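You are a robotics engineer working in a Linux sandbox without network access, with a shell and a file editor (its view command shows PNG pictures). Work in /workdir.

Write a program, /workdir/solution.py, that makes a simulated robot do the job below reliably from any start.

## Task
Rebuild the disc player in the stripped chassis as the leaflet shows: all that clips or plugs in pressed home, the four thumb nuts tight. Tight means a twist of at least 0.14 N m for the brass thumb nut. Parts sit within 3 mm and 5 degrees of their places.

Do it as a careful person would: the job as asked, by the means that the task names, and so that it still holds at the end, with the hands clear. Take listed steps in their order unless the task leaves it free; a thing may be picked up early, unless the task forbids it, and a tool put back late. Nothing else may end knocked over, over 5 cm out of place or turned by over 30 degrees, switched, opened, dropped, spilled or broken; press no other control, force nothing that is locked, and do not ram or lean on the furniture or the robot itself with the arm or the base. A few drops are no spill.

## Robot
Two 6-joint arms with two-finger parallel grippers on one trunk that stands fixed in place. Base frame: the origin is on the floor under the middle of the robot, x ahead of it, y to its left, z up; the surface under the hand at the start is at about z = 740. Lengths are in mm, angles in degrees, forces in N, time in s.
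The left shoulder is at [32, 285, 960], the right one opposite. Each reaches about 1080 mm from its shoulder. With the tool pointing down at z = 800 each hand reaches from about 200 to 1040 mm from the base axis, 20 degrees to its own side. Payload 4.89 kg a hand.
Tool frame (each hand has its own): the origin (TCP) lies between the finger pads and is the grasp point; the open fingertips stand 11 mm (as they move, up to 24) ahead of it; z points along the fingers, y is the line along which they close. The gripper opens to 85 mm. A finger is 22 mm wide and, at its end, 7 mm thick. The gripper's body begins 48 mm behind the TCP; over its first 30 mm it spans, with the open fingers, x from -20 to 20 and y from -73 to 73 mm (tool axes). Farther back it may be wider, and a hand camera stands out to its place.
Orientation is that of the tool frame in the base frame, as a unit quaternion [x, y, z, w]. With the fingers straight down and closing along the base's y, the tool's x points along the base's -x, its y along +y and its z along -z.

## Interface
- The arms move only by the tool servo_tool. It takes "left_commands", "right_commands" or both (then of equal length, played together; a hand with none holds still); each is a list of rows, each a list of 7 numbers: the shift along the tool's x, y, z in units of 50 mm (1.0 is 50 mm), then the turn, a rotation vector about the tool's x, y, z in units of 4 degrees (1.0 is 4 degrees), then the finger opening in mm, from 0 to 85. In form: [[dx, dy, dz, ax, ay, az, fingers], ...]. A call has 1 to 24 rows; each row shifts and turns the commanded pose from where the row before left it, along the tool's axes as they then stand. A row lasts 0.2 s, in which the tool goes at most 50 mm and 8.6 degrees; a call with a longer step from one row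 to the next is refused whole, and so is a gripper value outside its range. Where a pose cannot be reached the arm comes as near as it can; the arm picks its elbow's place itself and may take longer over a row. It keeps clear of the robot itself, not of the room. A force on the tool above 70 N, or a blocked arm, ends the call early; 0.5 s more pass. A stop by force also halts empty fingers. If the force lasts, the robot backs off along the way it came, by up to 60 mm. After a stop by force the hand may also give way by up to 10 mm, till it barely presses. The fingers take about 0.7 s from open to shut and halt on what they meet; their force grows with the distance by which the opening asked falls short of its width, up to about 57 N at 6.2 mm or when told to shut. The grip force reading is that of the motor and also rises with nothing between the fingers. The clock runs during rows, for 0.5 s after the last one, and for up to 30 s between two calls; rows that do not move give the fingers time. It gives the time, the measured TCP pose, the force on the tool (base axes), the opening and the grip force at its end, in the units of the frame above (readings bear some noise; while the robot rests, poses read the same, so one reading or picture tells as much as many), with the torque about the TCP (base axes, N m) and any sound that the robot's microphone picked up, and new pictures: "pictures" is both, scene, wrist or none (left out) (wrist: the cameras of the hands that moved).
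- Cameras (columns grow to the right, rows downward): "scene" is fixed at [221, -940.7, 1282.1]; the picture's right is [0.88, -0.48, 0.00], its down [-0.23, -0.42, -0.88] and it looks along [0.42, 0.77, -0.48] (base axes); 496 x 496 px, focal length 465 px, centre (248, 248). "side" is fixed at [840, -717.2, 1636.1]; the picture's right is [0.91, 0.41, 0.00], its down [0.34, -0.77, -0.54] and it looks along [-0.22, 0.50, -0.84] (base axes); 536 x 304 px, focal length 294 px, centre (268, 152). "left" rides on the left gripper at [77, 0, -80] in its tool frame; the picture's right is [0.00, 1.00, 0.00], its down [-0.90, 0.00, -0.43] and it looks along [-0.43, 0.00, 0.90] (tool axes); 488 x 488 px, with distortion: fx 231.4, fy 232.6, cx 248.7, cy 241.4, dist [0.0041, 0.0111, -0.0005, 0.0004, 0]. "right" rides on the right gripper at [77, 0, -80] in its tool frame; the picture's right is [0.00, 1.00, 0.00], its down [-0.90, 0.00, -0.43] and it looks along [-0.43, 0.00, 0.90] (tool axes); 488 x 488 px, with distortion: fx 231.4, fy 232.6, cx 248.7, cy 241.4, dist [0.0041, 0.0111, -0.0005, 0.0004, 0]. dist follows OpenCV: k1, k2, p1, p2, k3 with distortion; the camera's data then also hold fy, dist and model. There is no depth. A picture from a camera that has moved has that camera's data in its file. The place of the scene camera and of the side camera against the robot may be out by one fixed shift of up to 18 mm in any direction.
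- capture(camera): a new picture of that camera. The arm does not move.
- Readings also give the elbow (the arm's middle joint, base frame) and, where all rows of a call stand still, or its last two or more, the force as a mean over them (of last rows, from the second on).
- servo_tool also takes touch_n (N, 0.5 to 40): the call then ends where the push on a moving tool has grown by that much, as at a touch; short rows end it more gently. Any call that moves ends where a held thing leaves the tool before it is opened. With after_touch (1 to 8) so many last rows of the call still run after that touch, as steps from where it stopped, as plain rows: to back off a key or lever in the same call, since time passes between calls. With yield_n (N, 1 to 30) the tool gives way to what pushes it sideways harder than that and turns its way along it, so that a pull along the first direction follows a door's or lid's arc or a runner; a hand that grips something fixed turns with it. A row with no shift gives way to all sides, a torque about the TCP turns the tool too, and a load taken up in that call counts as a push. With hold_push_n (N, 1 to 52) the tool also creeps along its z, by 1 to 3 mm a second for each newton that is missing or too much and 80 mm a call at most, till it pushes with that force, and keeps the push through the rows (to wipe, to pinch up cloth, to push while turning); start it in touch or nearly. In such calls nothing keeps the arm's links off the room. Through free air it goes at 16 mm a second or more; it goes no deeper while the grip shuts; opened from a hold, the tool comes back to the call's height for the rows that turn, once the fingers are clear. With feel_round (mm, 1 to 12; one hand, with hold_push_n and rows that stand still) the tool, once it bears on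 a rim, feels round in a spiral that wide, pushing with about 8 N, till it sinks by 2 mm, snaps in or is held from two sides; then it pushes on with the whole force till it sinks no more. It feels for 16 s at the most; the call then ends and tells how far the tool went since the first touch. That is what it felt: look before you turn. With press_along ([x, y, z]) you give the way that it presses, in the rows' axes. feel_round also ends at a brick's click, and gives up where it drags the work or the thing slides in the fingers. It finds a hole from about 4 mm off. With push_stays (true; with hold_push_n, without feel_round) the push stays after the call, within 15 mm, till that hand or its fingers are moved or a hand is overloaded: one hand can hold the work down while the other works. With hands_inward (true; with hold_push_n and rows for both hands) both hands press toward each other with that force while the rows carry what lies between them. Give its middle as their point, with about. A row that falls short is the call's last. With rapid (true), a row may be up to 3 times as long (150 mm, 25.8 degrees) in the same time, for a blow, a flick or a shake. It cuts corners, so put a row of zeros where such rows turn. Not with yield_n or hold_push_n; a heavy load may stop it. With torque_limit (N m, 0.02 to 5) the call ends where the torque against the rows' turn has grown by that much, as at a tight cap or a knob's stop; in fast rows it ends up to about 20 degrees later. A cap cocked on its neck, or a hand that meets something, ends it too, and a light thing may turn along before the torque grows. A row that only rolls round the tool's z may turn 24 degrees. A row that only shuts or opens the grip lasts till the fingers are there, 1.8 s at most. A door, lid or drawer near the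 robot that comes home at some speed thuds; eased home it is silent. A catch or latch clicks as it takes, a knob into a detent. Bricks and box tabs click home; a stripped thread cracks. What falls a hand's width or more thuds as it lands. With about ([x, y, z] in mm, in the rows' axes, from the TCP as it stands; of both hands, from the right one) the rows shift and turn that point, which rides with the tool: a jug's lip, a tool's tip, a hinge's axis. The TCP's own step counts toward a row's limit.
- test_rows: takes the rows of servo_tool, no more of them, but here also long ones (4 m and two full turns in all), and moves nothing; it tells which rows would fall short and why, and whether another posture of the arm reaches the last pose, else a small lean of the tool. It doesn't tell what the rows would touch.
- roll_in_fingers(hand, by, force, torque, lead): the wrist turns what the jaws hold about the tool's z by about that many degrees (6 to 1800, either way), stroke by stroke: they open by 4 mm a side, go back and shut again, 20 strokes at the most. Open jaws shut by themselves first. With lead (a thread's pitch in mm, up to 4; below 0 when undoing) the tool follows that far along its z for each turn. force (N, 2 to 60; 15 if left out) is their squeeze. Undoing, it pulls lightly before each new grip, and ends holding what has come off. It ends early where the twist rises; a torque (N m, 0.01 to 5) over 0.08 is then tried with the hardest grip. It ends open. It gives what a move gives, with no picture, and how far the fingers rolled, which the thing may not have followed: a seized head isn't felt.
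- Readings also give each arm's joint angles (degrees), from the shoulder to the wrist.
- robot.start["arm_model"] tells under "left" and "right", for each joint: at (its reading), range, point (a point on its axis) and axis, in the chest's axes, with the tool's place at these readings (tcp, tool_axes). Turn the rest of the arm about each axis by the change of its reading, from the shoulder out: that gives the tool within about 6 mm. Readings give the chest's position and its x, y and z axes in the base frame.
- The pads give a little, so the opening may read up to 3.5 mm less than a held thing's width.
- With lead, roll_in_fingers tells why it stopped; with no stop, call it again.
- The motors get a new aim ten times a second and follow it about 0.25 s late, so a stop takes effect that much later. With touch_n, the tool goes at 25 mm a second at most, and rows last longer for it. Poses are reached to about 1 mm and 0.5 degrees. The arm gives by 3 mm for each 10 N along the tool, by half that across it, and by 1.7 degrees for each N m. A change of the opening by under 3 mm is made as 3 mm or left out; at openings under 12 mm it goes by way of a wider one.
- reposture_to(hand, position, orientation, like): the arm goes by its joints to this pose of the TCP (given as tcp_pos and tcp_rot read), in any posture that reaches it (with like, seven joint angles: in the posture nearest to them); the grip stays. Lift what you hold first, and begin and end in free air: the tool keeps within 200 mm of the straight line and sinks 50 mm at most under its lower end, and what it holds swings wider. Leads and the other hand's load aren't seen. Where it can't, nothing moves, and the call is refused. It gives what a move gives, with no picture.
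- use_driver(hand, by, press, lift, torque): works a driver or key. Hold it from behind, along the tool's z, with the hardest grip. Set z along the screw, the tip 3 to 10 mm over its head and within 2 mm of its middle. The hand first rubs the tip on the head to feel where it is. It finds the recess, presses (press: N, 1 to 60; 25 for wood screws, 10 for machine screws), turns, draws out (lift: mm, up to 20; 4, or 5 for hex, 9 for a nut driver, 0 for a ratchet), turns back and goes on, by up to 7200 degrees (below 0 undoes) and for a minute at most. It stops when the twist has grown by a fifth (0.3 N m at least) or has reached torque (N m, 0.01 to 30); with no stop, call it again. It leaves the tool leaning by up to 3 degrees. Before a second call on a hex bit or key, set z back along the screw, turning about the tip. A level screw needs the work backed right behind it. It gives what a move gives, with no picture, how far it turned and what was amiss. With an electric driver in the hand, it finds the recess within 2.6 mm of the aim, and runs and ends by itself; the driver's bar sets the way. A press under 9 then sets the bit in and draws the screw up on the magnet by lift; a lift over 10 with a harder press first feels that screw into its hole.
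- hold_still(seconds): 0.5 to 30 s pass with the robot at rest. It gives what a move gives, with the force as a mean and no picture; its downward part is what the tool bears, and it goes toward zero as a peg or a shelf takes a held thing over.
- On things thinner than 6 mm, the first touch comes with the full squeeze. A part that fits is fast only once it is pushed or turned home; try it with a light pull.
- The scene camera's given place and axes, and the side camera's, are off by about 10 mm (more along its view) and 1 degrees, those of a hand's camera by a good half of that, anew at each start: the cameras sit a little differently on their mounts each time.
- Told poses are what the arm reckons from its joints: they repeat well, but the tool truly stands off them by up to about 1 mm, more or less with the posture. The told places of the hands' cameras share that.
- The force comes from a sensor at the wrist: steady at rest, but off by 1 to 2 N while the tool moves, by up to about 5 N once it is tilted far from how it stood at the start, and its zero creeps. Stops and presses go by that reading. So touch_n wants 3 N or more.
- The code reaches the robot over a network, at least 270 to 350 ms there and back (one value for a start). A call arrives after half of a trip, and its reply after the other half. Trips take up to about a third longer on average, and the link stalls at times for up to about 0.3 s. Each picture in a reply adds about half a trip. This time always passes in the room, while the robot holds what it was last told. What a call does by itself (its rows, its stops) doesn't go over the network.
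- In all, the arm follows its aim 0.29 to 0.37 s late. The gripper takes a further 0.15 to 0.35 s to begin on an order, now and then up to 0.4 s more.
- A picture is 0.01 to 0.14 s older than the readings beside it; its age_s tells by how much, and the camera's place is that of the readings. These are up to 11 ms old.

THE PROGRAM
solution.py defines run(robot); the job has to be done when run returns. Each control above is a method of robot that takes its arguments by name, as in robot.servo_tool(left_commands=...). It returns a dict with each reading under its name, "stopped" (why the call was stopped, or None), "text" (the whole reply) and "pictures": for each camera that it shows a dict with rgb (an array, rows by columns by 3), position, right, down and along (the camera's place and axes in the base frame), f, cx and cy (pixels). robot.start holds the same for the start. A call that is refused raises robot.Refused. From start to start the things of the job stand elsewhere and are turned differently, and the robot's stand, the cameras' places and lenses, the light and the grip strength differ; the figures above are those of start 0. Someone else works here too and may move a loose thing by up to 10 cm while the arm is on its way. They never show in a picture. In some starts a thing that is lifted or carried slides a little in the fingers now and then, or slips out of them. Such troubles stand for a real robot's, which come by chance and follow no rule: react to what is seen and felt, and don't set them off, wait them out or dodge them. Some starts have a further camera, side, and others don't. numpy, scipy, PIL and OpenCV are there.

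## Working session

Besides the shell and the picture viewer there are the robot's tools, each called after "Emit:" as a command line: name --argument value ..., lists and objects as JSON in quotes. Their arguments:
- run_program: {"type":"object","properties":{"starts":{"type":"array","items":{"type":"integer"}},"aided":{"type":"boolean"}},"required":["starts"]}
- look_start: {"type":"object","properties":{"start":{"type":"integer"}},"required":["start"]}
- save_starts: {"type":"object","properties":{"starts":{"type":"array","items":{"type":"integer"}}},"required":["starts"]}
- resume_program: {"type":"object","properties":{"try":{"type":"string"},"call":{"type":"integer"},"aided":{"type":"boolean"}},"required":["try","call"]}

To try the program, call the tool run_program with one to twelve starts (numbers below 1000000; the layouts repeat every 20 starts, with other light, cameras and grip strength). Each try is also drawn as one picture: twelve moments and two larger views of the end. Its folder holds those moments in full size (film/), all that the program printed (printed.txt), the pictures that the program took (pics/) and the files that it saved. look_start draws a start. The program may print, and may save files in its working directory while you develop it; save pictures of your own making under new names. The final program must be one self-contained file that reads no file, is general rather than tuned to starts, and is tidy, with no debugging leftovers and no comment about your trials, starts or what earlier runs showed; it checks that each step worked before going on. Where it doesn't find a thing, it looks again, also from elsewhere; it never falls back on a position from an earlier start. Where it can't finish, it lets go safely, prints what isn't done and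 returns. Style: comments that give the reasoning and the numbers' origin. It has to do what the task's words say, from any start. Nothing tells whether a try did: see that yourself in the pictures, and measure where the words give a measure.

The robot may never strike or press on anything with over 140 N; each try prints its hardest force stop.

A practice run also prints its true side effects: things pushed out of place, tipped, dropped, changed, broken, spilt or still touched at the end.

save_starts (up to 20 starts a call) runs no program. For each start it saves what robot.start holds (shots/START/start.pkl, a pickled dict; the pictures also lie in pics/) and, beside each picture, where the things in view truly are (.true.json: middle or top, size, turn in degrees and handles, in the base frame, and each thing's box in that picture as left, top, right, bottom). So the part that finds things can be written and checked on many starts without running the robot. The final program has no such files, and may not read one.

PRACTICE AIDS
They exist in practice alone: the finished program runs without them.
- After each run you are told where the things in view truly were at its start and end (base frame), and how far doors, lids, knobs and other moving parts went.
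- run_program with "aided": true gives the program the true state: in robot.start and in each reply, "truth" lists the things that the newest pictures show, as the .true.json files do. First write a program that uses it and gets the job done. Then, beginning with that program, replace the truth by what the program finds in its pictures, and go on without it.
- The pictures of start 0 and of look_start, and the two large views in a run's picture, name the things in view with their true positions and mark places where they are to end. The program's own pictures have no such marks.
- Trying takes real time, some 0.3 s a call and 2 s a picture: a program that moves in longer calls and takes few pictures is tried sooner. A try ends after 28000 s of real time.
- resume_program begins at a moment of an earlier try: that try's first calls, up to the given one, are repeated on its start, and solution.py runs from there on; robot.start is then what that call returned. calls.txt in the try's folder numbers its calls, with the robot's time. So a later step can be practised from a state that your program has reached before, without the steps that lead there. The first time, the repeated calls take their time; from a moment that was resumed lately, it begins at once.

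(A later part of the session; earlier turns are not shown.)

View /workdir/view/a.png

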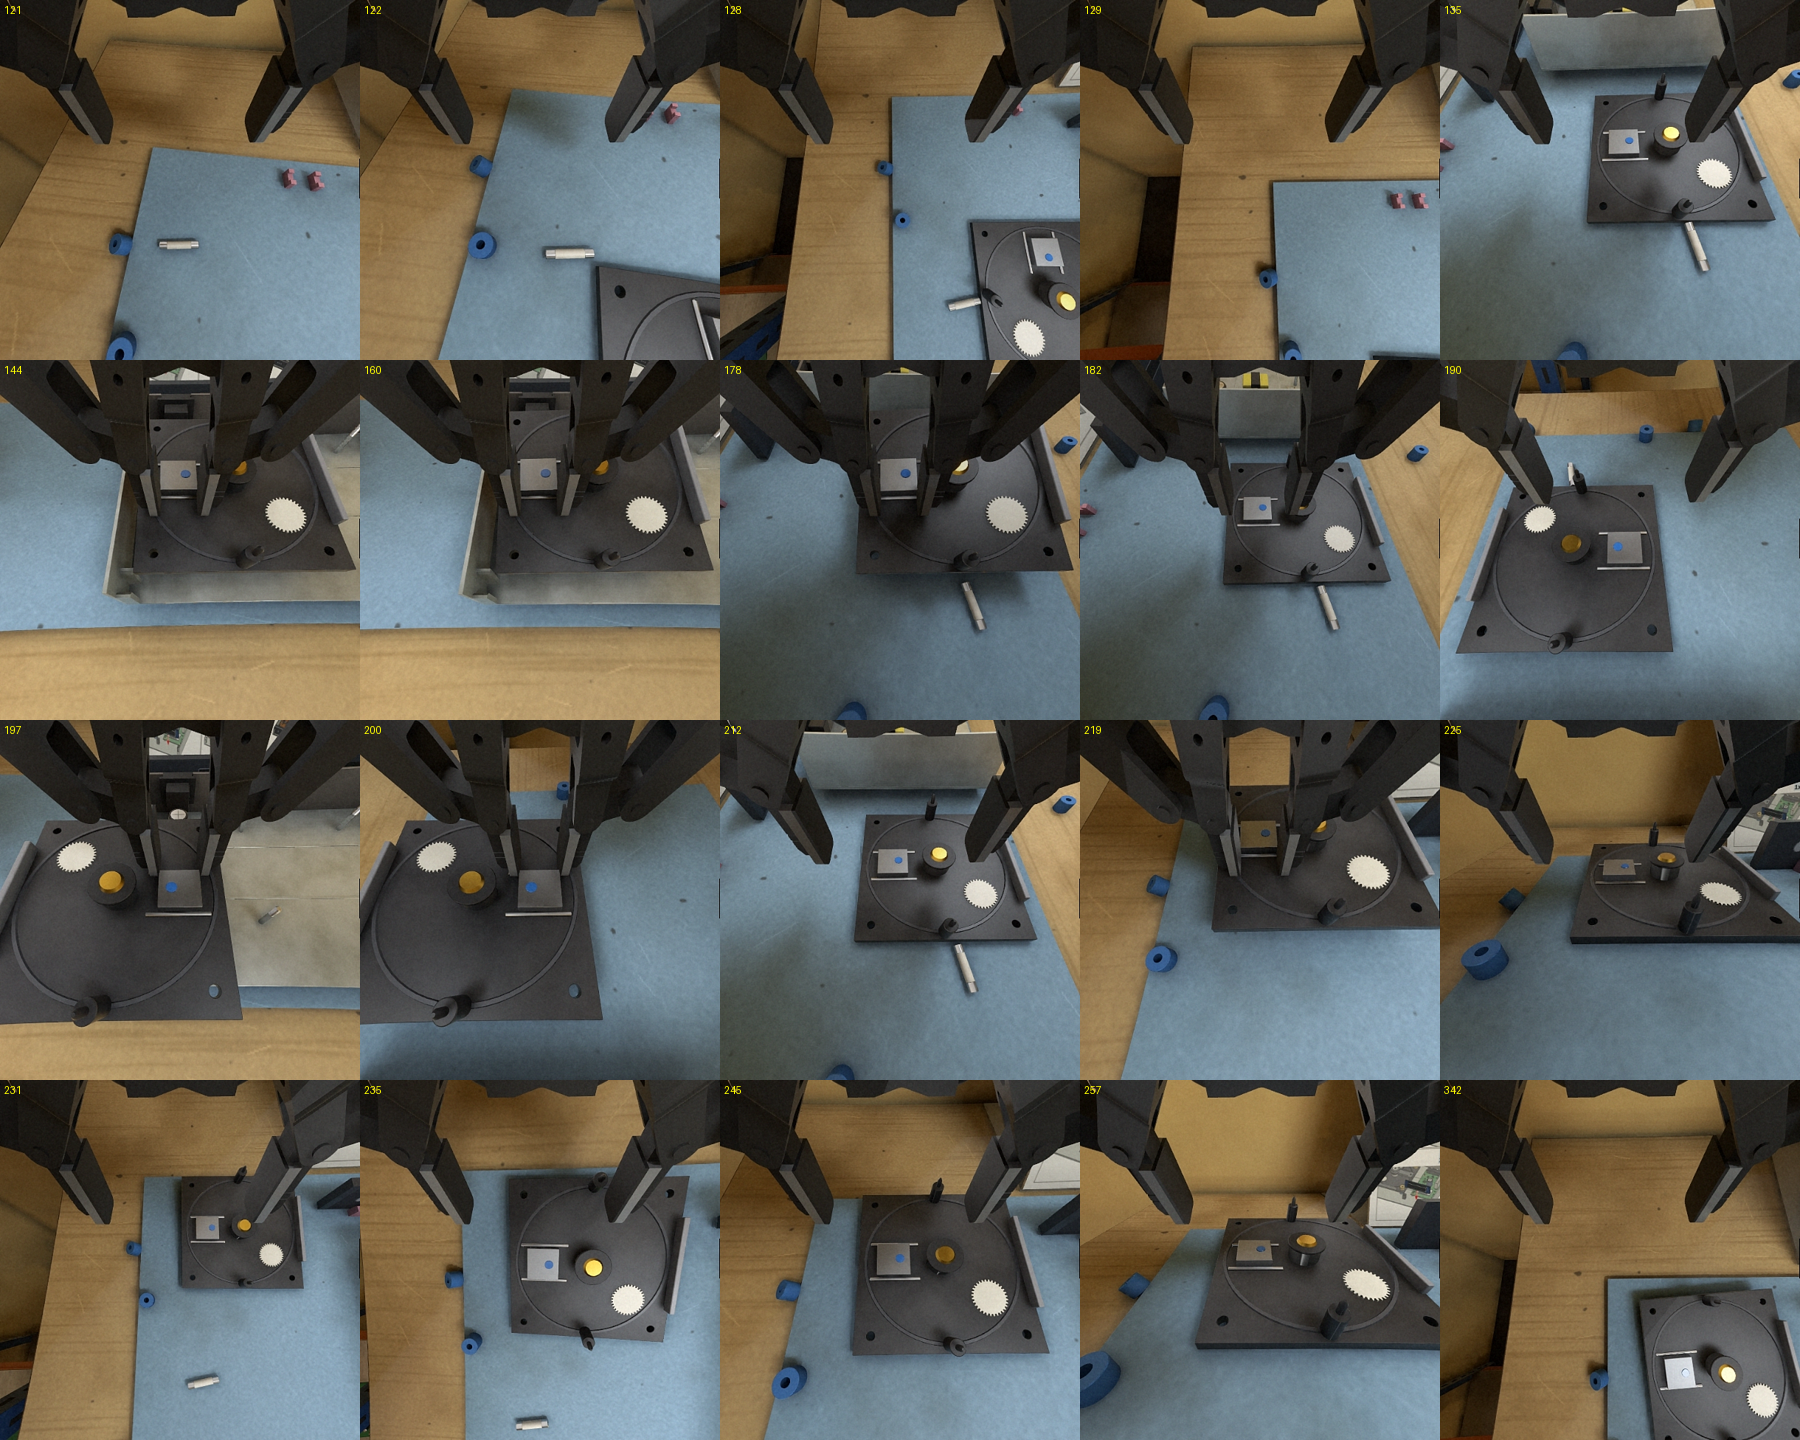

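```bash
cd /workdir && ls runs | tail -15 && ls keep && ls runs/067_start224 && ls runs/067_start224/pics | wc -l && wc -l src/* && nproc
```

```text
061_start205
061_start208
061_start212
067_start193
067_start201
067_start202
067_start203
067_start204
067_start206
067_start207
067_start209
067_start210
067_start213
067_start224
067_start236
067_start209
067_start210
067_start224
067_start236
calls.txt
film
film.png
pics
printed.txt
solution.py
322
   259 src/a_geometry.py
   146 src/b_models.py
   218 src/bb_kinds.py
   301 src/c_vision.py
   398 src/d_search.py
   178 src/e_arm.py
   150 src/f_workplace.py
   200 src/g_looking.py
   388 src/h_handling.py
   211 src/i_fitting.py
   166 src/j_job.py
  2615 total
2
```

```bash
cd /workdir && cat src/g_looking.py src/f_workplace.py
```

```text
# ---------------------------------------------------------------------------------------------
# Looking round: the chassis, the cameras' seats and the loose parts
# ---------------------------------------------------------------------------------------------

# Where loose parts are looked for, in the player's frame: left of the chassis, right, behind.
AREAS = {1: ((-340, 130), (300, 530)), -1: ((-340, -530), (300, -130)), 0: ((90, -280), (240, 320))}
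PARKED = 330  # this far to its side, a hand is clear of the other arm and of the shelf


def missing(parts):
    return [part for part in parts if part.place is None]


class Looking:
    def __init__(self, robot):
        self.robot, self.room = robot, Workplace()
        self.arms = {arm.sign: arm for arm in (Arm(robot, "left"), Arm(robot, "right"))}
        self.active = None

    def travel(self, arm, goal, jaw=None, load=None, but=(), look=False):
        """Takes an arm to a pose through free air. But for a handover, only one arm at a time is
        over the bench."""
        if self.active not in (None, arm) and not self.room.still_hands:
            self.park(self.active)
        self.active = arm
        opening = arm.opening if jaw is None else jaw
        if not all(self.room.sweeps_clear(each, arm.opening, opening) for each in (arm.aim, goal)):
            self.travel(arm, self.room.aloft(arm, arm.aim, None, CRUISE))
            arm.move([], jaw, rest=1)
        way = self.room.route(arm, arm.aim, goal, min(opening, 85), self.room.things(but), load)
        if way is None:
            raise Trouble("no free way for the arm")
        if load:  # it comes down by feel, since things may have been moved
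            arrived = (arm.move(way[:-1], stride=30)
                       and arm.move([goal], stride=5, rest=1, look=look, touch_n=12))
        else:
            arrived = arm.move(way, jaw, rest=1, look=look)
        if not arrived:
            raise Trouble("the arm was stopped on its way")

    def can_go(self, arm, tool, jaw, room):
        """Whether the empty hand has a way to this pose, and so much room round it there."""
        things = self.room.things()
        return (self.room.free(arm, tool, jaw, things, room)
                and self.room.route(arm, arm.aim, tool, jaw, things) is not None)

    def draw_in(self, arm):
        """A hand may start as far out as the shelf, from where the only way is straight in."""
        beyond = arm.sign * arm.aim[1, 3] - PARKED
        if beyond > 30:
            arm.move([moved(arm.aim, -arm.sign * beyond * Y)], stride=20, rest=1)

    def park(self, arm):
        self.active = None
        self.travel(arm, shift(400, arm.sign * PARKED, 1000) @ DOWN)
        self.active = None

    def look_from(self, arm, camera, yaw=0, tilt=12, jaw=85, target=None):
        """A view with the camera at or near this point of the player's frame, or None. A target
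        has to lie well inside the picture, which reaches 46 degrees from its middle.

        The camera looks 25 degrees toward the fingers, so a tool tilted by 12 degrees sees what
        lies under it best; where that is too far out, the tool leans the other way."""
        frame, nearer = self.room.frame, range(0, -91 if target is None else -181, -30)
        options = itertools.product((0, -12, -24, -36), nearer, (0, -30, -60, -90, 30))
        for lean, dx, dy in sorted(options, key=lambda each: np.hypot(*each[1:]) - 2 * each[0]):
            tool = frame @ turn(Z, yaw) @ turn(Y, tilt + lean) @ DOWN
            spot, eye = apply(frame, np.add(camera, (dx, arm.sign * dy, 0))), tool @ arm.eye.on_tool
            tool = moved(tool, spot - eye[:3, 3])
            shown = target is None or angle(unit(target - spot), eye[:3, 2]) < 43
            if shown and self.can_go(arm, tool, jaw, 8):
                self.travel(arm, tool, jaw, look=True)
                return arm.view()
        return None

    def look_at(self, arm, point, offsets, height=200, tilt=12):
        """Views of the mat under a point, from a height over it and at these level offsets."""
        x, y, _ = apply(inverse(self.room.frame), point)
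        target = apply(self.room.frame, (x, y, 0))
        views = [self.look_from(arm, (x + dx, y + dy, height), tilt=tilt, target=target)
                 for dx, dy in offsets]
        return [view for view in views if view]

    def get_bearings(self, arm):
        """Finds the chassis and corrects the arm's camera by it. Returns the views taken."""
        start = self.robot.start
        views = [View(start["pictures"][arm.side], arm.eye, start[arm.side + "_opening"])]
        for x, y in ((590, 60), (500, 0), (680, 0), (590, 200)):  # where both arms can work
            self.travel(arm, shift(x, arm.sign * y, BENCH + 300) @ DOWN, 85, look=True)
            views.append(arm.view())
            find_fingers(arm.eye, views[-2:])
            frame, worth = find_chassis(views[-1:])
            if worth > 0.24:  # a chassis scores over 0.3
                break
        else:
            raise Trouble("the chassis was not found")
        self.room.frame = self.room.chassis = frame
        for x, y, yaw, tilt, jaw in ((-90, 20, 0, 0, 60), (-20, 160, -75, 0, 25),
                                     (0, -30, 75, 0, 85), (-140, 120, 0, -12, 85)):
            views.append(self.look_from(arm, (x, arm.sign * y, 200), arm.sign * yaw, tilt, jaw))
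        views = [view for view in views[1:] if view]
        self.room.frame = self.room.chassis = calibrate(arm.eye, views, frame)[0]
        find_cast(arm.eye, views, self.room.frame)
        return views

    def overview(self, arm, place):
        """Two views of a place from in front and above."""
        return self.look_at(arm, place[:3, 3], [(-110, -110), (-110, 110)], tilt=0)

    def see_chassis(self, arm):
        """Finds the chassis anew from above, in case it has been shifted."""
        room = self.room
        views = self.look_at(arm, room.chassis[:3, 3], [(-60, -60), (-60, 60)], 260)
        parts = [(part.kind.solid, inverse(room.chassis) @ part.place)
                 for part in room.parts if part.home]
        for guess in (room.chassis, find_chassis(views)[0]) if views else ():
            place, worth = fit_chassis(guess, views, (14, 6), parts)
            if worth > 0.3:
                room.move_chassis(place)
                break

    def sweep(self, arm, height=220, offset=0):
        """Views that show each spot on an arm's side of the bench from two places or more."""
        stations = [(-240, 270), (-100, 270), (40, 270), (110, 120 + 40 * arm.sign), (180, 270),
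                    (180, 400), (40, 400), (-100, 400), (-240, 400)]
        views = [self.look_from(arm, (x + offset, arm.sign * (y - offset), height))
                 for x, y in stations]
        return [view for view in views if view]

    def find(self, parts, views, area, fallen=False, hints=()):
        """Looks for these parts in an area of the player's frame and near the hinted poses, and
        notes those that show. For the bench the chassis is blanked out of the pictures; if they
        may have fallen, its inside is searched as well, and they may lie askew."""
        if not views:
            return
        room, hiders = self.room, [(LEAFLET, self.room.frame @ self.room.leaflet)]
        outside = Relief(views, room.frame, area, hiders + [(CHASSIS, room.chassis)])
        ways = [(outside, on_the_bench)]
        if fallen:
            whole = Relief(views, room.frame, area, hiders)
            ways += [(whole, in_the_chassis), (whole, askew)]
        for kind in KINDS.values():
            wanted = [part for part in missing(parts) if part.kind is kind]
            if not wanted:
                continue
            things = [each for each in room.things() if each[0] not in (GROUND, FURNITURE)]
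            covers = [each for each in things if each[0] is not HOLDERS]
            lists = [candidates(kind, [*kind.rests, *kind.falls * fallen], relief,
                                stances(kind, relief, relief.heights(covers)), len(wanted) + 8)
                     for relief, stances in ways]
            found = search(kind, len(wanted), lists + [[hints]], views, things + room.decoys)
            for part, place in zip(wanted, found):
                part.place = place

    def look_round(self, parts, point, hints=()):
        """Looks for these parts within 130 mm of a point: a thing is moved by 100 mm at most.
        The panel's two ends show together only from farther off."""
        x, y, _ = apply(inverse(self.room.frame), point)
        scale = 1.7 if missing(parts)[0].kind.solid is PANEL else 1
        offsets = scale * np.array([(-70, -35), (-70, 35), (50, 60), (50, -60)])
        views = self.look_at(self.arms[1 if y > 0 else -1], point, offsets, scale * 200)
        self.find(parts, views, ((x - 130, y - 130), (x + 130, y + 130)), True, hints)

    def look_along(self, parts, side, height):
        self.find(parts, self.sweep(self.arms[side], height, 35), AREAS[side], True)

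    def searches(self, parts, height):
        """Looks for these parts that together cover the bench, from other places than the
        survey's. Each is a function, to be called while a part is still missing."""
        points = [(130, 130, 0), (130, -90, 0), (0, 90, 0), (0, -90, 0), (-190, 0, 0)]
        return ([functools.partial(self.look_along, parts, side, height) for side in self.arms]
                + [functools.partial(self.look_round, parts, point)
                   for point in apply(self.room.frame, points)])

    def survey(self):
        """Finds the chassis, the leaflet and the loose parts."""
        room, swept = self.room, {0: []}
        for arm in self.arms.values():
            self.draw_in(arm)
        self.park(self.arms[-1])
        for side, arm in self.arms.items():
            swept[0] += self.get_bearings(arm)
            swept[side] = self.sweep(arm)
        for side in self.arms:  # a sweep's rear and inner views show what is behind the chassis
            for view in swept[side]:
                x, y, _ = apply(inverse(room.frame), view.camera[:3, 3])
                if x - side * y / 2 > -130:
                    swept[0].append(view)
        leaflet, worth = find_leaflet(swept[0], room.frame)
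        if worth > 0.4:
            room.leaflet = inverse(room.frame) @ leaflet
        for side in (0, 1, -1):
            expected = [part for part in room.parts if part.kind.side == side]
            self.find(expected, swept[side], AREAS[side])
        for side in (1, -1):
            if missing(room.parts):
                self.find(room.parts, swept[side], AREAS[side])
        for look in self.searches(room.parts, 170):
            if missing(room.parts):
                look()
# ---------------------------------------------------------------------------------------------
# The workplace as the program knows it, and ways through it
# ---------------------------------------------------------------------------------------------

CRUISE = 80  # height of the lowest point on long ways: the finished player is 65 mm high


@dataclass(eq=False)
class Part:
    kind: Kind
    place: object = None  # its pose; None while it has not been found
    home: bool = False

    @contextlib.contextmanager
    def supposed_at(self, place):
        """For planning a move ahead."""
        lying, self.place = self.place, place
        yield
        self.place = lying


def gap(tool, opening, things, limit, load=None):
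    """The room left round the hand and its load (solid, pose in the tool), up to limit."""
    moving = [(hand(round(opening)), tool)] + ([(load[0], tool @ load[1])] if load else [])
    for one, other in itertools.product(moving, things):
        limit = clearance(one, other, limit)
        if limit < -2:
            break
    return limit


class Workplace:
    def __init__(self):
        # The frame is where the chassis stood at first; the chassis itself is loose and may shift.
        self.frame = self.chassis = shift(650, 0, BENCH + MAT_THICKNESS)  # until it has been seen
        self.leaflet = LEAFLET_PLACE
        self.parts = [Part(KINDS[step.name]) for step in STEPS]
        self.misses, self.decoys, self.still_hands = [], [], []

    def misses_at(self, part):
        """How often a close look has failed where this part is thought to lie."""
        return sum(part.kind.apart(part.place, place)[0] < 10 for place in self.misses)

    def note_miss(self, part):
        """What has thrice passed for a part from afar, but not from near by, is something else."""
        self.misses.append(part.place)
        if self.misses_at(part) >= 3:
            self.decoys.append((part.kind.solid, part.place))

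    def fixtures(self):
        return ([(solid, self.frame) for solid in (GROUND, HOLDERS, FURNITURE)]
                + [(CHASSIS, self.chassis), (LEAFLET, self.frame @ self.leaflet)])

    @contextlib.contextmanager
    def hand_at(self, tool, opening):
        """Counts one hand among the things, while the other one works beside it."""
        self.still_hands = [(hand(round(opening)), tool)]
        try:
            yield
        finally:
            self.still_hands = []

    def move_chassis(self, place):
        for part in self.parts:
            if part.home:
                part.place = place @ inverse(self.chassis) @ part.place
        self.chassis = place

    def things(self, but=()):
        """All that is known to be there, as (solid, pose); the ground comes first."""
        parts = [(part.kind.solid, part.place) for part in self.parts
                 if part.place is not None and part not in but]
        return self.fixtures() + parts + self.still_hands

    def free_spot(self, side, but, rank=0):
        """The point on one half of the mat that has the most room round it; with a rank, the
        next best ones that lie elsewhere."""
        grid = itertools.product(range(-70, 161, 15), range(240, 391, 15))
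        spots = apply(self.frame, [(x, side * y, 12) for x, y in grid])
        room = np.min([solid.distance(apply(inverse(place), spots))
                       for solid, place in self.things(but)[1:]], axis=0)
        # An open hand needs 90 mm, and the arms move most freely 650 mm ahead.
        merit = np.minimum(room, 90) - np.abs(spots[:, 0] - 650) / 20
        for _ in range(rank):
            merit[np.linalg.norm(spots - spots[merit.argmax()], axis=1) < 70] = -np.inf
        return spots[merit.argmax()] - 12 * Z

    def reaches(self, arm, tool):
        """Whether the arm gets to this pose with its links clear of the furniture."""
        joints = arm.joints(tool)
        if joints is None:
            return False
        _, balls = arm.chain(joints)
        return all((solid.distance(apply(inverse(place), balls[:, :3])) >= balls[:, 3] + 8).all()
                   for solid, place in self.fixtures())

    def free(self, arm, tool, opening, things, room, load=None):
        """Whether the arm gets to this pose with so much room round the hand and its load."""
        return self.reaches(arm, tool) and gap(tool, opening, things, room, load) >= room

    def brushes_cloth(self, tool, opening):
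        """The cloth gives way, so it bars no grip; but a hand that goes through it drags it."""
        return gap(tool, opening, [(CLOTH, self.frame)], 1) < 1

    def sweeps_clear(self, tool, *openings):
        """Whether the fingers can go from one opening to the other here, and catch on nothing."""
        between = np.arange(*sorted(openings), 10)[1:]
        return all(gap(tool, opening, self.things(), 1) >= 1 for opening in between)

    def aloft(self, arm, tool, load, height):
        """The pose lifted till all of hand and load is this far over the mat."""
        moving = [(hand(40), tool)] + ([(load[0], tool @ load[1])] if load else [])
        lowest = min(solid.bottom(place) for solid, place in moving)
        lifted = moved(tool, Z * max(0, self.frame[2, 3] + height - lowest))
        inward = unit((arm.root - tool[:3, 3]) * (1, 1, 0))
        for distance in (0, 30, -30, 60, -60):  # a stretched or folded arm cannot go straight up
            if arm.joints(moved(lifted, inward * distance)) is not None:
                return moved(lifted, inward * distance)
        return lifted

    def route(self, arm, start, goal, *conditions):
        """Poses that lead from start to goal in free air, or None. Near the shelf the arm may
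        have to go round by the middle of its half of the mat."""
        way = self.leg(arm, start, goal, *conditions)
        if way is None:
            hub = self.frame @ shift(40, arm.sign * 220, 190) @ DOWN
            there = self.leg(arm, start, hub, *conditions)
            on = there and self.leg(arm, hub, goal, *conditions)
            way = on and there + on
        return way

    def leg(self, arm, start, goal, opening, things, load=None):
        """Up, over and down. The middle part runs evenly in the joints, which keeps it inside
        their ranges."""
        near = apart(start, goal)[0] < 130
        for height, room in [(0, 12)] * int(near) + [(CRUISE, 2), (CRUISE + 70, 2)]:
            up, over = (self.aloft(arm, end, load, height) for end in (start, goal))
            ends = arm.joints(up), arm.joints(over)
            if ends[0] is None or ends[1] is None:
                continue
            count = int(max(apart(up, over)[0] / 42, np.abs(ends[1] - ends[0]).max() / 7.5)) + 1
            middle = [arm.chain(joints)[0] for joints in np.linspace(*ends, count + 1)[1:-1]]
            halves = [a @ twist(step_of(inverse(a) @ b) * share)
                      for a, b in ((start, up), (over, goal)) if apart(a, b)[0] > 1
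                      for share in (0.3, 0.6, 1.0)]
            if all(self.free(arm, each, opening, things, room, load) for each in halves + middle):
                # The arm lags its aim by about 0.3 s; a second row at a corner keeps it square.
                return ([up, up] * int(apart(start, up)[0] > 1) + middle
                        + [over, over] * int(apart(over, goal)[0] > 1) + [goal])
        return None
```

```bash
cd /workdir && cat src/h_handling.py
```

```text
# ---------------------------------------------------------------------------------------------
# Taking parts up and putting them down
# ---------------------------------------------------------------------------------------------

STEEPEST = -np.cos(np.radians(62))  # the tool leans no farther from straight down
SHALLOWER = 0, 0.7, 1.5, 3  # mm by which a grip gives up depth, where the ground is in the way
ACROSS = 240  # farther over the robot's middle, an arm would meet the other one


@dataclass(eq=False)
class Goal:
    place: np.ndarray
    cost: float
    kind: str  # "seat", "holder", "mat", "hand" or "shove"

    def admits(self, grip):
        suits = {"seat": grip.seats, "hand": abs(grip.tool[1, 3]) > 14}  # room for a second hand
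        return suits.get(self.kind, True) and (self.place @ grip.tool)[2, 2] < STEEPEST


@dataclass(eq=False)
class Plan:
    cost: float
    part: Part
    arm: Arm
    grip: Grip
    start: np.ndarray  # the part's pose, as the twin or spin that the grip is meant for
    opening: float  # of the fingers as they come down
    goal: Goal
    hold: object = None  # the part's pose in the tool, while it is held
    onward: object = None  # the other hand's plan, if the part is to be handed over

    @property
    def tool(self):
        """The tool's pose as it takes the part."""
        return self.start @ self.grip.tool


def cheapest(plans):
    return min(filter(None, plans), key=lambda plan: plan.cost, default=None)


def back(tool, distance):
    return tool @ shift(0, 0, -distance)


class Handling(Looking):
    def strain(self, arm, tool):
        """A cost for the arm's posture: a turned wrist, a stretched elbow, a reach across, a
        leaning tool, a hand on the cloth."""
        joints = arm.joints(tool)
        if joints is None or arm.joints(back(tool, 45)) is None or arm.sign * tool[1, 3] < -ACROSS:
            return np.inf
        across_middle = -arm.sign * apply(inverse(self.room.frame), tool[:3, 3])[1]
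        return ((joints[5] / 130) ** 2 + (max(0, 45 - joints[2]) / 25) ** 2
                + max(0, across_middle - 60) / 60 + (angle(tool[:3, 2], -Z) / 50) ** 2
                + self.room.brushes_cloth(tool, 40))

    def clears_ground(self, tool, opening):
        """The fingertips may brush the ground, but must miss the mat's edge."""
        return gap(moved(tool, 1.7 * Z), opening, [(GROUND, self.room.frame)], 1) >= 1

    def room_to_open(self, arm, tool, width, things, slacks=(6, 4, 2.5, 1.5)):
        """The best opening for fingers that come to or leave this pose, and a cost for how
        tight it is there; each slack is a gap between a pad and the part."""
        best = np.inf, None
        if (not all(self.room.reaches(arm, back(tool, distance)) for distance in (30, 0))
                or gap(tool, width, things[1:], 0) < -1):
            return best
        for slack in slacks:
            opening = min(width + 2 * slack, 85)
            least = 4 if self.clears_ground(tool, opening) else 0
            for distance in (0, 12, 30):
                if least > 0:
                    least = gap(back(tool, distance), opening, things[1:], least)
            if least > 0:
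                best = min(best, (2 / (least + 0.5) + 2 / slack - 0.7, opening))
            if least >= 4:
                break
        return best

    def ways(self, part, goals, shunned, shallower, arms):
        """Every arm, grip and start with which a part might be taken to the goals if nothing were
        in the way, as (least cost in all, cost of taking, arm, grip, start, goals with costs)."""
        starts = part.kind.spun(part.place, 7.5 if shallower else 15, self.room.frame[:3, 0])
        for grip in part.kind.grips:
            grip = replace(grip, tool=back(grip.tool, shallower))
            wanted = [goal for goal in goals if goal.admits(grip)]
            if not wanted or shallower > grip.spare:
                continue
            takes = [(start, tool) for start, tool in zip(starts, starts @ grip.tool)
                     if tool[2, 2] < STEEPEST
                     and all(self.clears_ground(tool, grip.width + more) for more in (0, 3))]
            for arm in arms if takes else ():
                ends = sorted(((goal.cost + self.strain(arm, goal.place @ grip.tool), goal)
                               for goal in wanted), key=first)
                for start, tool in takes:
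                    failures = sum(apart(tool, each)[1] < 20 for each in shunned)
                    cost = self.strain(arm, tool) + grip.cost + 2 * failures
                    yield cost + ends[0][0], cost, arm, grip, start, ends

    def plan(self, part, goals, shunned=(), shallower=0, arms=()):
        """The cheapest way to take a part up and let it go at one of the goals, or None.
        Tool poses like the shunned ones have failed before, and cost more."""
        things, best, least = self.room.things(but=[part]), None, np.inf
        lasting = things[:len(things) - len(self.room.still_hands)]

        @functools.cache
        def leaving(arm, grip, goal):
            tool = moved(goal.place @ grip.tool, grip.short * Z)
            return self.room_to_open(arm, tool, grip.width, lasting, (2,))[0]

        ways = self.ways(part, goals, shunned, shallower, arms or self.arms.values())
        for bound, cost, arm, grip, start, ends in sorted(ways, key=first):
            if bound >= least:
                break
            tight, opening = self.room_to_open(arm, start @ grip.tool, grip.width, things)
            for end, goal in ends:
                if cost + tight + end >= least:
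                    break
                total = cost + tight + end + leaving(arm, grip, goal)
                if total < least:
                    best, least = Plan(total, part, arm, grip, start, opening, goal), total
        return best

    def plan_at_any_depth(self, part, goals, shunned=(), arms=()):
        plans = (self.plan(part, goals, shunned, shallower, arms) for shallower in SHALLOWER)
        return next(filter(None, plans), None)

    def resting_places(self, part, rank=0):
        """Goals for a part that cannot go from where it lies to its seat: upright, which for
        the tuner is in its holder, or failing that any way up on a free piece of the mat."""
        kind, goals = part.kind, []
        if kind.solid is TUNER:
            goals.append(Goal(self.room.frame @ HOLDER_OF[TUNER], 0, "holder"))
        for side, (k, (rest, _)) in itertools.product(self.arms, enumerate(kind.rests)):
            if k or kind.solid not in HOLDER_OF:  # what has a holder cannot stand by itself
                lying = rest @ pose(-kind.solid.centre)
                lying = moved(lying, -Z * kind.solid.bottom(lying))
                spot = pose(self.room.free_spot(side, [part], rank))
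                goals += [Goal(spot @ turn(Z, yaw) @ each, 6 if k else 0, "mat")
                          for yaw in range(0, 360, 30)
                          for each in (kind.spun(lying, 90) if k else [lying])]
        # Laying it down as it already lies would gain nothing.
        return [goal for goal in goals
                if not goal.cost or max(kind.apart(goal.place, part.place)) > 20]

    def plan_handover(self, part, seats, shunned):
        """For a flat part that has fallen over: a plan to lift it by its edges and hold it out,
        so that the other hand can take it by its faces. Each hand then leans by 45 degrees to
        its own side. None if there is no such plan."""
        plans = []
        for side, giver in self.arms.items() if part.kind.solid in (DISPLAY, PANEL) else ():
            between = self.room.frame @ shift(-60, 0, 150) @ turn(X, side * 45)
            goals = [Goal(between @ turn(Z, yaw) @ pose(-part.kind.solid.centre), 0, "hand")
                     for yaw in (-90, 90)]
            if plan := self.plan_at_any_depth(part, goals, shunned, [giver]):
                tool = plan.goal.place @ plan.grip.tool
                with part.supposed_at(plan.goal.place), self.room.hand_at(tool, plan.grip.width):
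                    plan.onward = self.plan(part, seats, arms=[self.arms[-side]])
                plans.append(plan.onward and plan)
        return cheapest(plans)

    def touches(self, part, heading, things):
        """The arms and tool poses with which the shut fingers can shift a part along a heading,
        and their costs. What rolls is best drawn from on top, the rest pushed from behind."""
        solid, spin, lying = part.kind.solid, part.kind.spin, part.place
        middle, beside = apply(lying, solid.centre), np.cross(Z, heading)
        foot = np.r_[middle[:2], solid.bottom(lying) + 2.5]
        rolls = spin is not None and abs(lying[2, :3] @ spin) < 0.5

        def backed_out(tip, yaw, aside, way, room):
            tool = pose(tip) @ turn(Z, yaw) @ DOWN @ shift(aside, 0, -fingertip(0))
            while gap(tool, 0, [(solid, lying)], room) < room:
                tool = moved(tool, way)
            return tool

        tops = ([middle + lying[:3, :3] @ (share * spin * solid.size)
                 for share in (0, -0.25, 0.25, -0.45, 0.45)] if rolls else [middle])
        on_top = (backed_out(tip, yaw, aside, Z, 0.1) for tip, aside, yaw
                  in itertools.product(tops, (0, -7, 7), range(0, 360, 15 if rolls else 45)))
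        behind = (backed_out(tip + offset * beside, yaw, 0, -3 * heading, 3) for offset, tip, yaw
                  in itertools.product((0, -12, 12), (foot, middle), range(0, 360, 30)))
        groups = zip((0, 20), (on_top, behind) if rolls else (behind, on_top))
        return ((arm, tool, cost) for cost, tools in groups for tool in tools
                for arm in self.arms.values()
                if self.strain(arm, tool) < 4 and self.room.free(arm, tool, 0, things, 1.5))

    def plan_shove(self, part, shunned):
        """For a part that no grip suits: a plan to shove it with the shut fingers to where it can
        be gripped, or at least has more room. None if there is none."""
        solid, lying = part.kind.solid, part.place
        things = self.room.things(but=[part]) + [(UNDER_CHASSIS, self.room.chassis)]
        sunk = -clearance((solid, lying), things[0], 0)  # a rough pose may reach into the ground

        def room(way, things, limit):
            lifted = solid, moved(lying, way + (sunk + 2) * Z)  # or the ground would count
            return min(clearance(lifted, thing, limit) for thing in things)

        plans, least = [], room(0, things, 0) - max(0.3, solid.extent / 60)  # a long part gives way
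        for length, degrees in itertools.product((30, 70, 120), range(0, 360, 30)):
            if not degrees and any(plan.cost < 20 for plan in plans):
                break
            heading = turn(Z, degrees)[:3, 0]
            ways = np.outer(np.linspace(6, length, length // 10), heading)
            if min(room(way, things, 0) for way in ways) < least:
                continue
            for arm, tool, cost in self.touches(part, heading, things):
                if all(self.room.free(arm, moved(tool, way), 0, things, 1) for way in ways):
                    break
            else:
                continue
            goal = Goal(moved(lying, ways[-1] + sunk * Z), 0, "shove")
            with part.supposed_at(goal.place):
                onward = self.plan_at_any_depth(part, [goal])
            gain = room(ways[-1], things[1:], 40) - room(0, things[1:], 40)
            if onward or gain > 3:
                cost += length / 100 + (onward.cost if onward else 100 - gain)
                cost += 50 * sum(apart(tool, each)[0] < 10 for each in shunned)
                plans.append(Plan(cost, part, arm, Grip(inverse(lying) @ tool), lying, 0, goal))
        return cheapest(plans)

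    def shove(self, plan):
        """Fingers that land on the part draw it along under 4 N; beside it, they just push."""
        arm, part, way = plan.arm, plan.part, (plan.goal.place - plan.start)[:3, 3] * (1, 1, 0)
        on_top = gap(plan.tool, 0, [(part.kind.solid, plan.start)], 3) < 2.9
        self.travel(arm, moved(plan.tool, 12 * Z), 0)
        arm.lower(15 if on_top else 12, 3)
        force = {"hold_push_n": 4} if on_top else {"touch_n": 8}
        arm.move([moved(arm.aim, way)], stride=2, **force)
        way = (arm.tool - plan.tool)[:3, 3] * (1, 1, 0)
        arm.move([moved(arm.aim, 25 * Z)], stride=5)
        part.place, hints = None, [moved(plan.start, share * way) for share in (0, 0.5, 0.9)]
        self.look_round([part], hints[1][:3, 3], hints)
        if part.place is not None and max(part.kind.apart(part.place, plan.start)) < 4:
            raise Trouble("it did not follow the fingers")

    def close_views(self, plan, aslant=(-60, 0, -55)):
        """Two views of a grip's place, taken with the hand turned as for the grip: the arm's own
        errors are then the same in the pictures as in the grip. They are taken from far enough
        for the fingers to close in there."""
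        arm, views = plan.arm, []
        for offsets in ([aslant, (0, 55, -50), (0, -55, -50), (-30, 0, -70), (0, 0, -80)],
                        [(0, 0, -30), (0, 0, -40), (0, 0, -60)]):
            options = [(plan.tool @ pose(offset), jaw) for jaw in (85, 45) for offset in offsets]
            for tool, jaw in sorted(options, key=lambda option: self.room.brushes_cloth(*option)):
                if (self.can_go(arm, tool, jaw, 5)
                        and self.room.sweeps_clear(tool, jaw, plan.opening)):
                    self.travel(arm, tool, jaw, look=True)
                    views.append(arm.view())
                    break
        if not views:
            raise Trouble("there is no place to look from")
        return views

    def close_look(self, plan):
        """Measures the part's pose from near by. Tells whether the plan still suits it."""
        part, kind, solid = plan.part, plan.part.kind, plan.part.kind.solid
        things = self.room.things(but=[part])
        others, views, guesses = things[1:], [], kind.mistakes(part.place)
        if solid is PANEL:  # from over its middle, neither its face nor its ends show
            views = self.overview(plan.arm, part.place)
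            guesses = [by_its_buttons(part.place, views, others)]
        views += self.close_views(plan)
        score, worth, place = measure(solid, guesses, views, others)
        # The last view must show it by itself: it may have been moved since the first. But what
        # has to be shoved often lies behind a wall from there.
        _, last_worth = fit(solid, place, views[-1:], play(solid, place) / 10, others, 4)
        # In the hand's shadow its edges may be faint. Good colours make up for that, once a
        # wider look has found it there anew.
        plain = worth > 0.27 or (score > 0.45 and self.room.misses_at(part))
        if score < 0.3 or not plain or (last_worth < 0.17 and plan.goal.kind != "shove"):
            self.room.note_miss(part)
            raise Lost("it is not where it was")
        if solid is NUT:
            place = by_its_hole(place, views)
        # Two views give a small part's height and lean less well than the surface under it does.
        # Laid flat, a fit loses up to 0.07 of its worth; over 0.12 if the part really leans.
        flat = kind.settled(place, self.room.frame[2, 3])
        if flat is not None:
            freedom = play(solid, flat) * (0.67, 0.67, 0.1, 0.015, 0.015, 1)
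            flat, flat_worth = fit(solid, flat, views, freedom, others, 6)
            place = flat if flat_worth > worth - 0.09 else place
        distance, degrees = kind.apart(place, part.place)
        part.place, plan.start = place, kind.nearest(place, plan.start)
        if distance > 1:
            _, plan.opening = self.room_to_open(plan.arm, plan.tool, plan.grip.width, things)
        return distance < 4 and degrees < 10 and plan.opening is not None

    def grasp(self, plan):
        """Comes down on the part and shuts the fingers. Returns the part's pose in the tool."""
        arm, grip, tool = plan.arm, plan.grip, plan.tool
        arm.move([back(tool, -(inverse(tool) @ arm.aim)[2, 3])], plan.opening, rest=2)
        if not arm.move([tool], stride=5, touch_n=6) and apart(arm.tool, tool)[0] > 2.5:
            raise Lost("the fingers met something")
        arm.settle(tool, (1.2, 1.2, 0.7))
        hold = inverse(arm.tool) @ plan.start
        arm.move([], 0, rest=3)
        # The pads give by up to 3.5 mm, and a damper by 3 mm more.
        if not max(grip.width - 6.5, 1.5) < arm.opening < grip.width + 1.5:
            arm.move([], plan.opening, rest=1)
            raise Lost("the fingers did not close on it")
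        return shift(0, -(hold @ grip.tool)[1, 3], 0) @ hold  # the pads have centred it

    def take(self, plan):
        """Grasps the part and lifts it. None weighs over 3 N."""
        arm, unloaded = plan.arm, plan.arm.force[2]
        hold = self.grasp(plan)
        lifted = arm.move([moved(arm.aim, 20 * Z)], stride=5, touch_n=25)
        if not lifted or unloaded - arm.force[2] > 7:
            arm.move([plan.tool], stride=3, touch_n=25)
            arm.move([], plan.opening, rest=1)
            raise Lost("it does not come free")
        plan.hold = hold

    def take_over(self, plan):
        """Shuts the second hand on a part that the first holds out. A part that lay on its face
        may have been taken end for end; this is the first look at that side."""
        part, kind, onward = plan.part, plan.part.kind, plan.onward
        far_side = np.sign(onward.tool[:3, 1] @ plan.arm.tool[:3, 2])
        views = self.close_views(onward, (0, 80 * far_side, -50))
        place = measure(kind.solid, kind.mistakes(part.place), views, self.room.still_hands)[2]
        if apart(place, part.place)[1] > 90:
            plan.start, plan.hold = (each @ inverse(part.place) @ place
                                     for each in (plan.start, plan.hold))
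            raise Trouble("it is held out the wrong way round")
        onward.start = place
        onward.hold = self.grasp(onward)

    def hand_over(self, plan):
        """Passes the held part to the other hand. The plan then goes on as that hand's."""
        giver, onward = plan.arm, plan.onward
        self.bring_over(plan, plan.goal.place, 0)
        plan.part.place = onward.start = giver.tool @ plan.hold
        try:
            with self.room.hand_at(giver.tool, giver.opening):
                self.take_over(plan)
            self.let_go(plan)
            vars(plan).update(vars(onward), start=self.room.frame @ HOLDER_OF[plan.part.kind.solid])
        finally:
            plan.part.place, empty = None, self.arms[-plan.arm.sign]
            with self.room.hand_at(plan.arm.tool, plan.arm.opening):
                empty.move([back(empty.aim, 50)], stride=15)
                self.park(empty)
            self.active = plan.arm

    def see_held(self, plan, view):
        """Corrects the held part's pose in the tool by a picture. It may sit as it was gripped,
        have sagged and turned between the pads, have slid any way between them or, if held by
        a boss, have rolled. One view tells little, so a wider guess has to fit clearly better."""
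        solid, place, tries = plan.part.kind.solid, view.tool @ plan.hold, []
        pinch = inverse(plan.hold) @ shift(0, 0, fingertip(plan.arm.opening) - 5)
        sag = leeway(pinch, (0.15, 0.15, 0.15), (0.1, 3, 0.5))
        sag[:3, 2] = 3 * place[2, :3]
        guesses = [(leeway(pinch, (0.15, 0.15, 0.15), (0.1, 0.3, 0.5)), 6, 0), (sag, 24, 0.05),
                   (leeway(pinch, (2, 0.2, 3), (0.2, 5, 0.7)), 28, 0.11)]
        if solid in (BRIDGE, DRIVE, DECODER):
            guesses.append((leeway(pinch, (1, 0.2, 2), (0.5, 1, 3)), 28, 0.08))
        for freedom, reach, doubt in guesses:
            found, worth = fit(solid, place, [view], freedom, (), reach)
            before, after = (len(view.edges(solid, each, (), 1)) + 1 for each in (place, found))
            worth *= min(after / before, 1) ** 0.5  # turning faint edges out of sight is no merit
            # A squeezed damper fits no guess well, so the bar is lower where the first fits badly.
            if not doubt or worth > min(0.33, 2 * tries[0][0] + 0.1):
                tries.append((worth - doubt, found))
        plan.hold = inverse(view.tool) @ max(tries, key=first)[1]

    def bring_over(self, plan, place, height):
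        """Carries the part to a height over a pose. Returns a view from there."""
        self.travel(plan.arm, moved(place, height * Z) @ inverse(plan.hold),
                    load=(plan.part.kind.solid, plan.hold), but=[plan.part], look=True)
        view = plan.arm.view()
        self.see_held(plan, view)
        return view

    def put_down(self, plan, place, short):
        """Sets the part down at a pose; the fingers may meet the ground short of it."""
        arm = plan.arm
        self.bring_over(plan, place, short + 30)
        arm.move([moved(place, (short + 12) * Z) @ inverse(plan.hold)], stride=5, touch_n=6)
        arm.lower(18, 4)
        plan.part.place = place
        self.let_go(plan)

    def let_go(self, plan):
        plan.arm.move([], plan.grip.width + 4.5, rest=2)
        plan.hold = None
        plan.arm.move([back(plan.arm.aim, 30)], stride=10, look=True)
```

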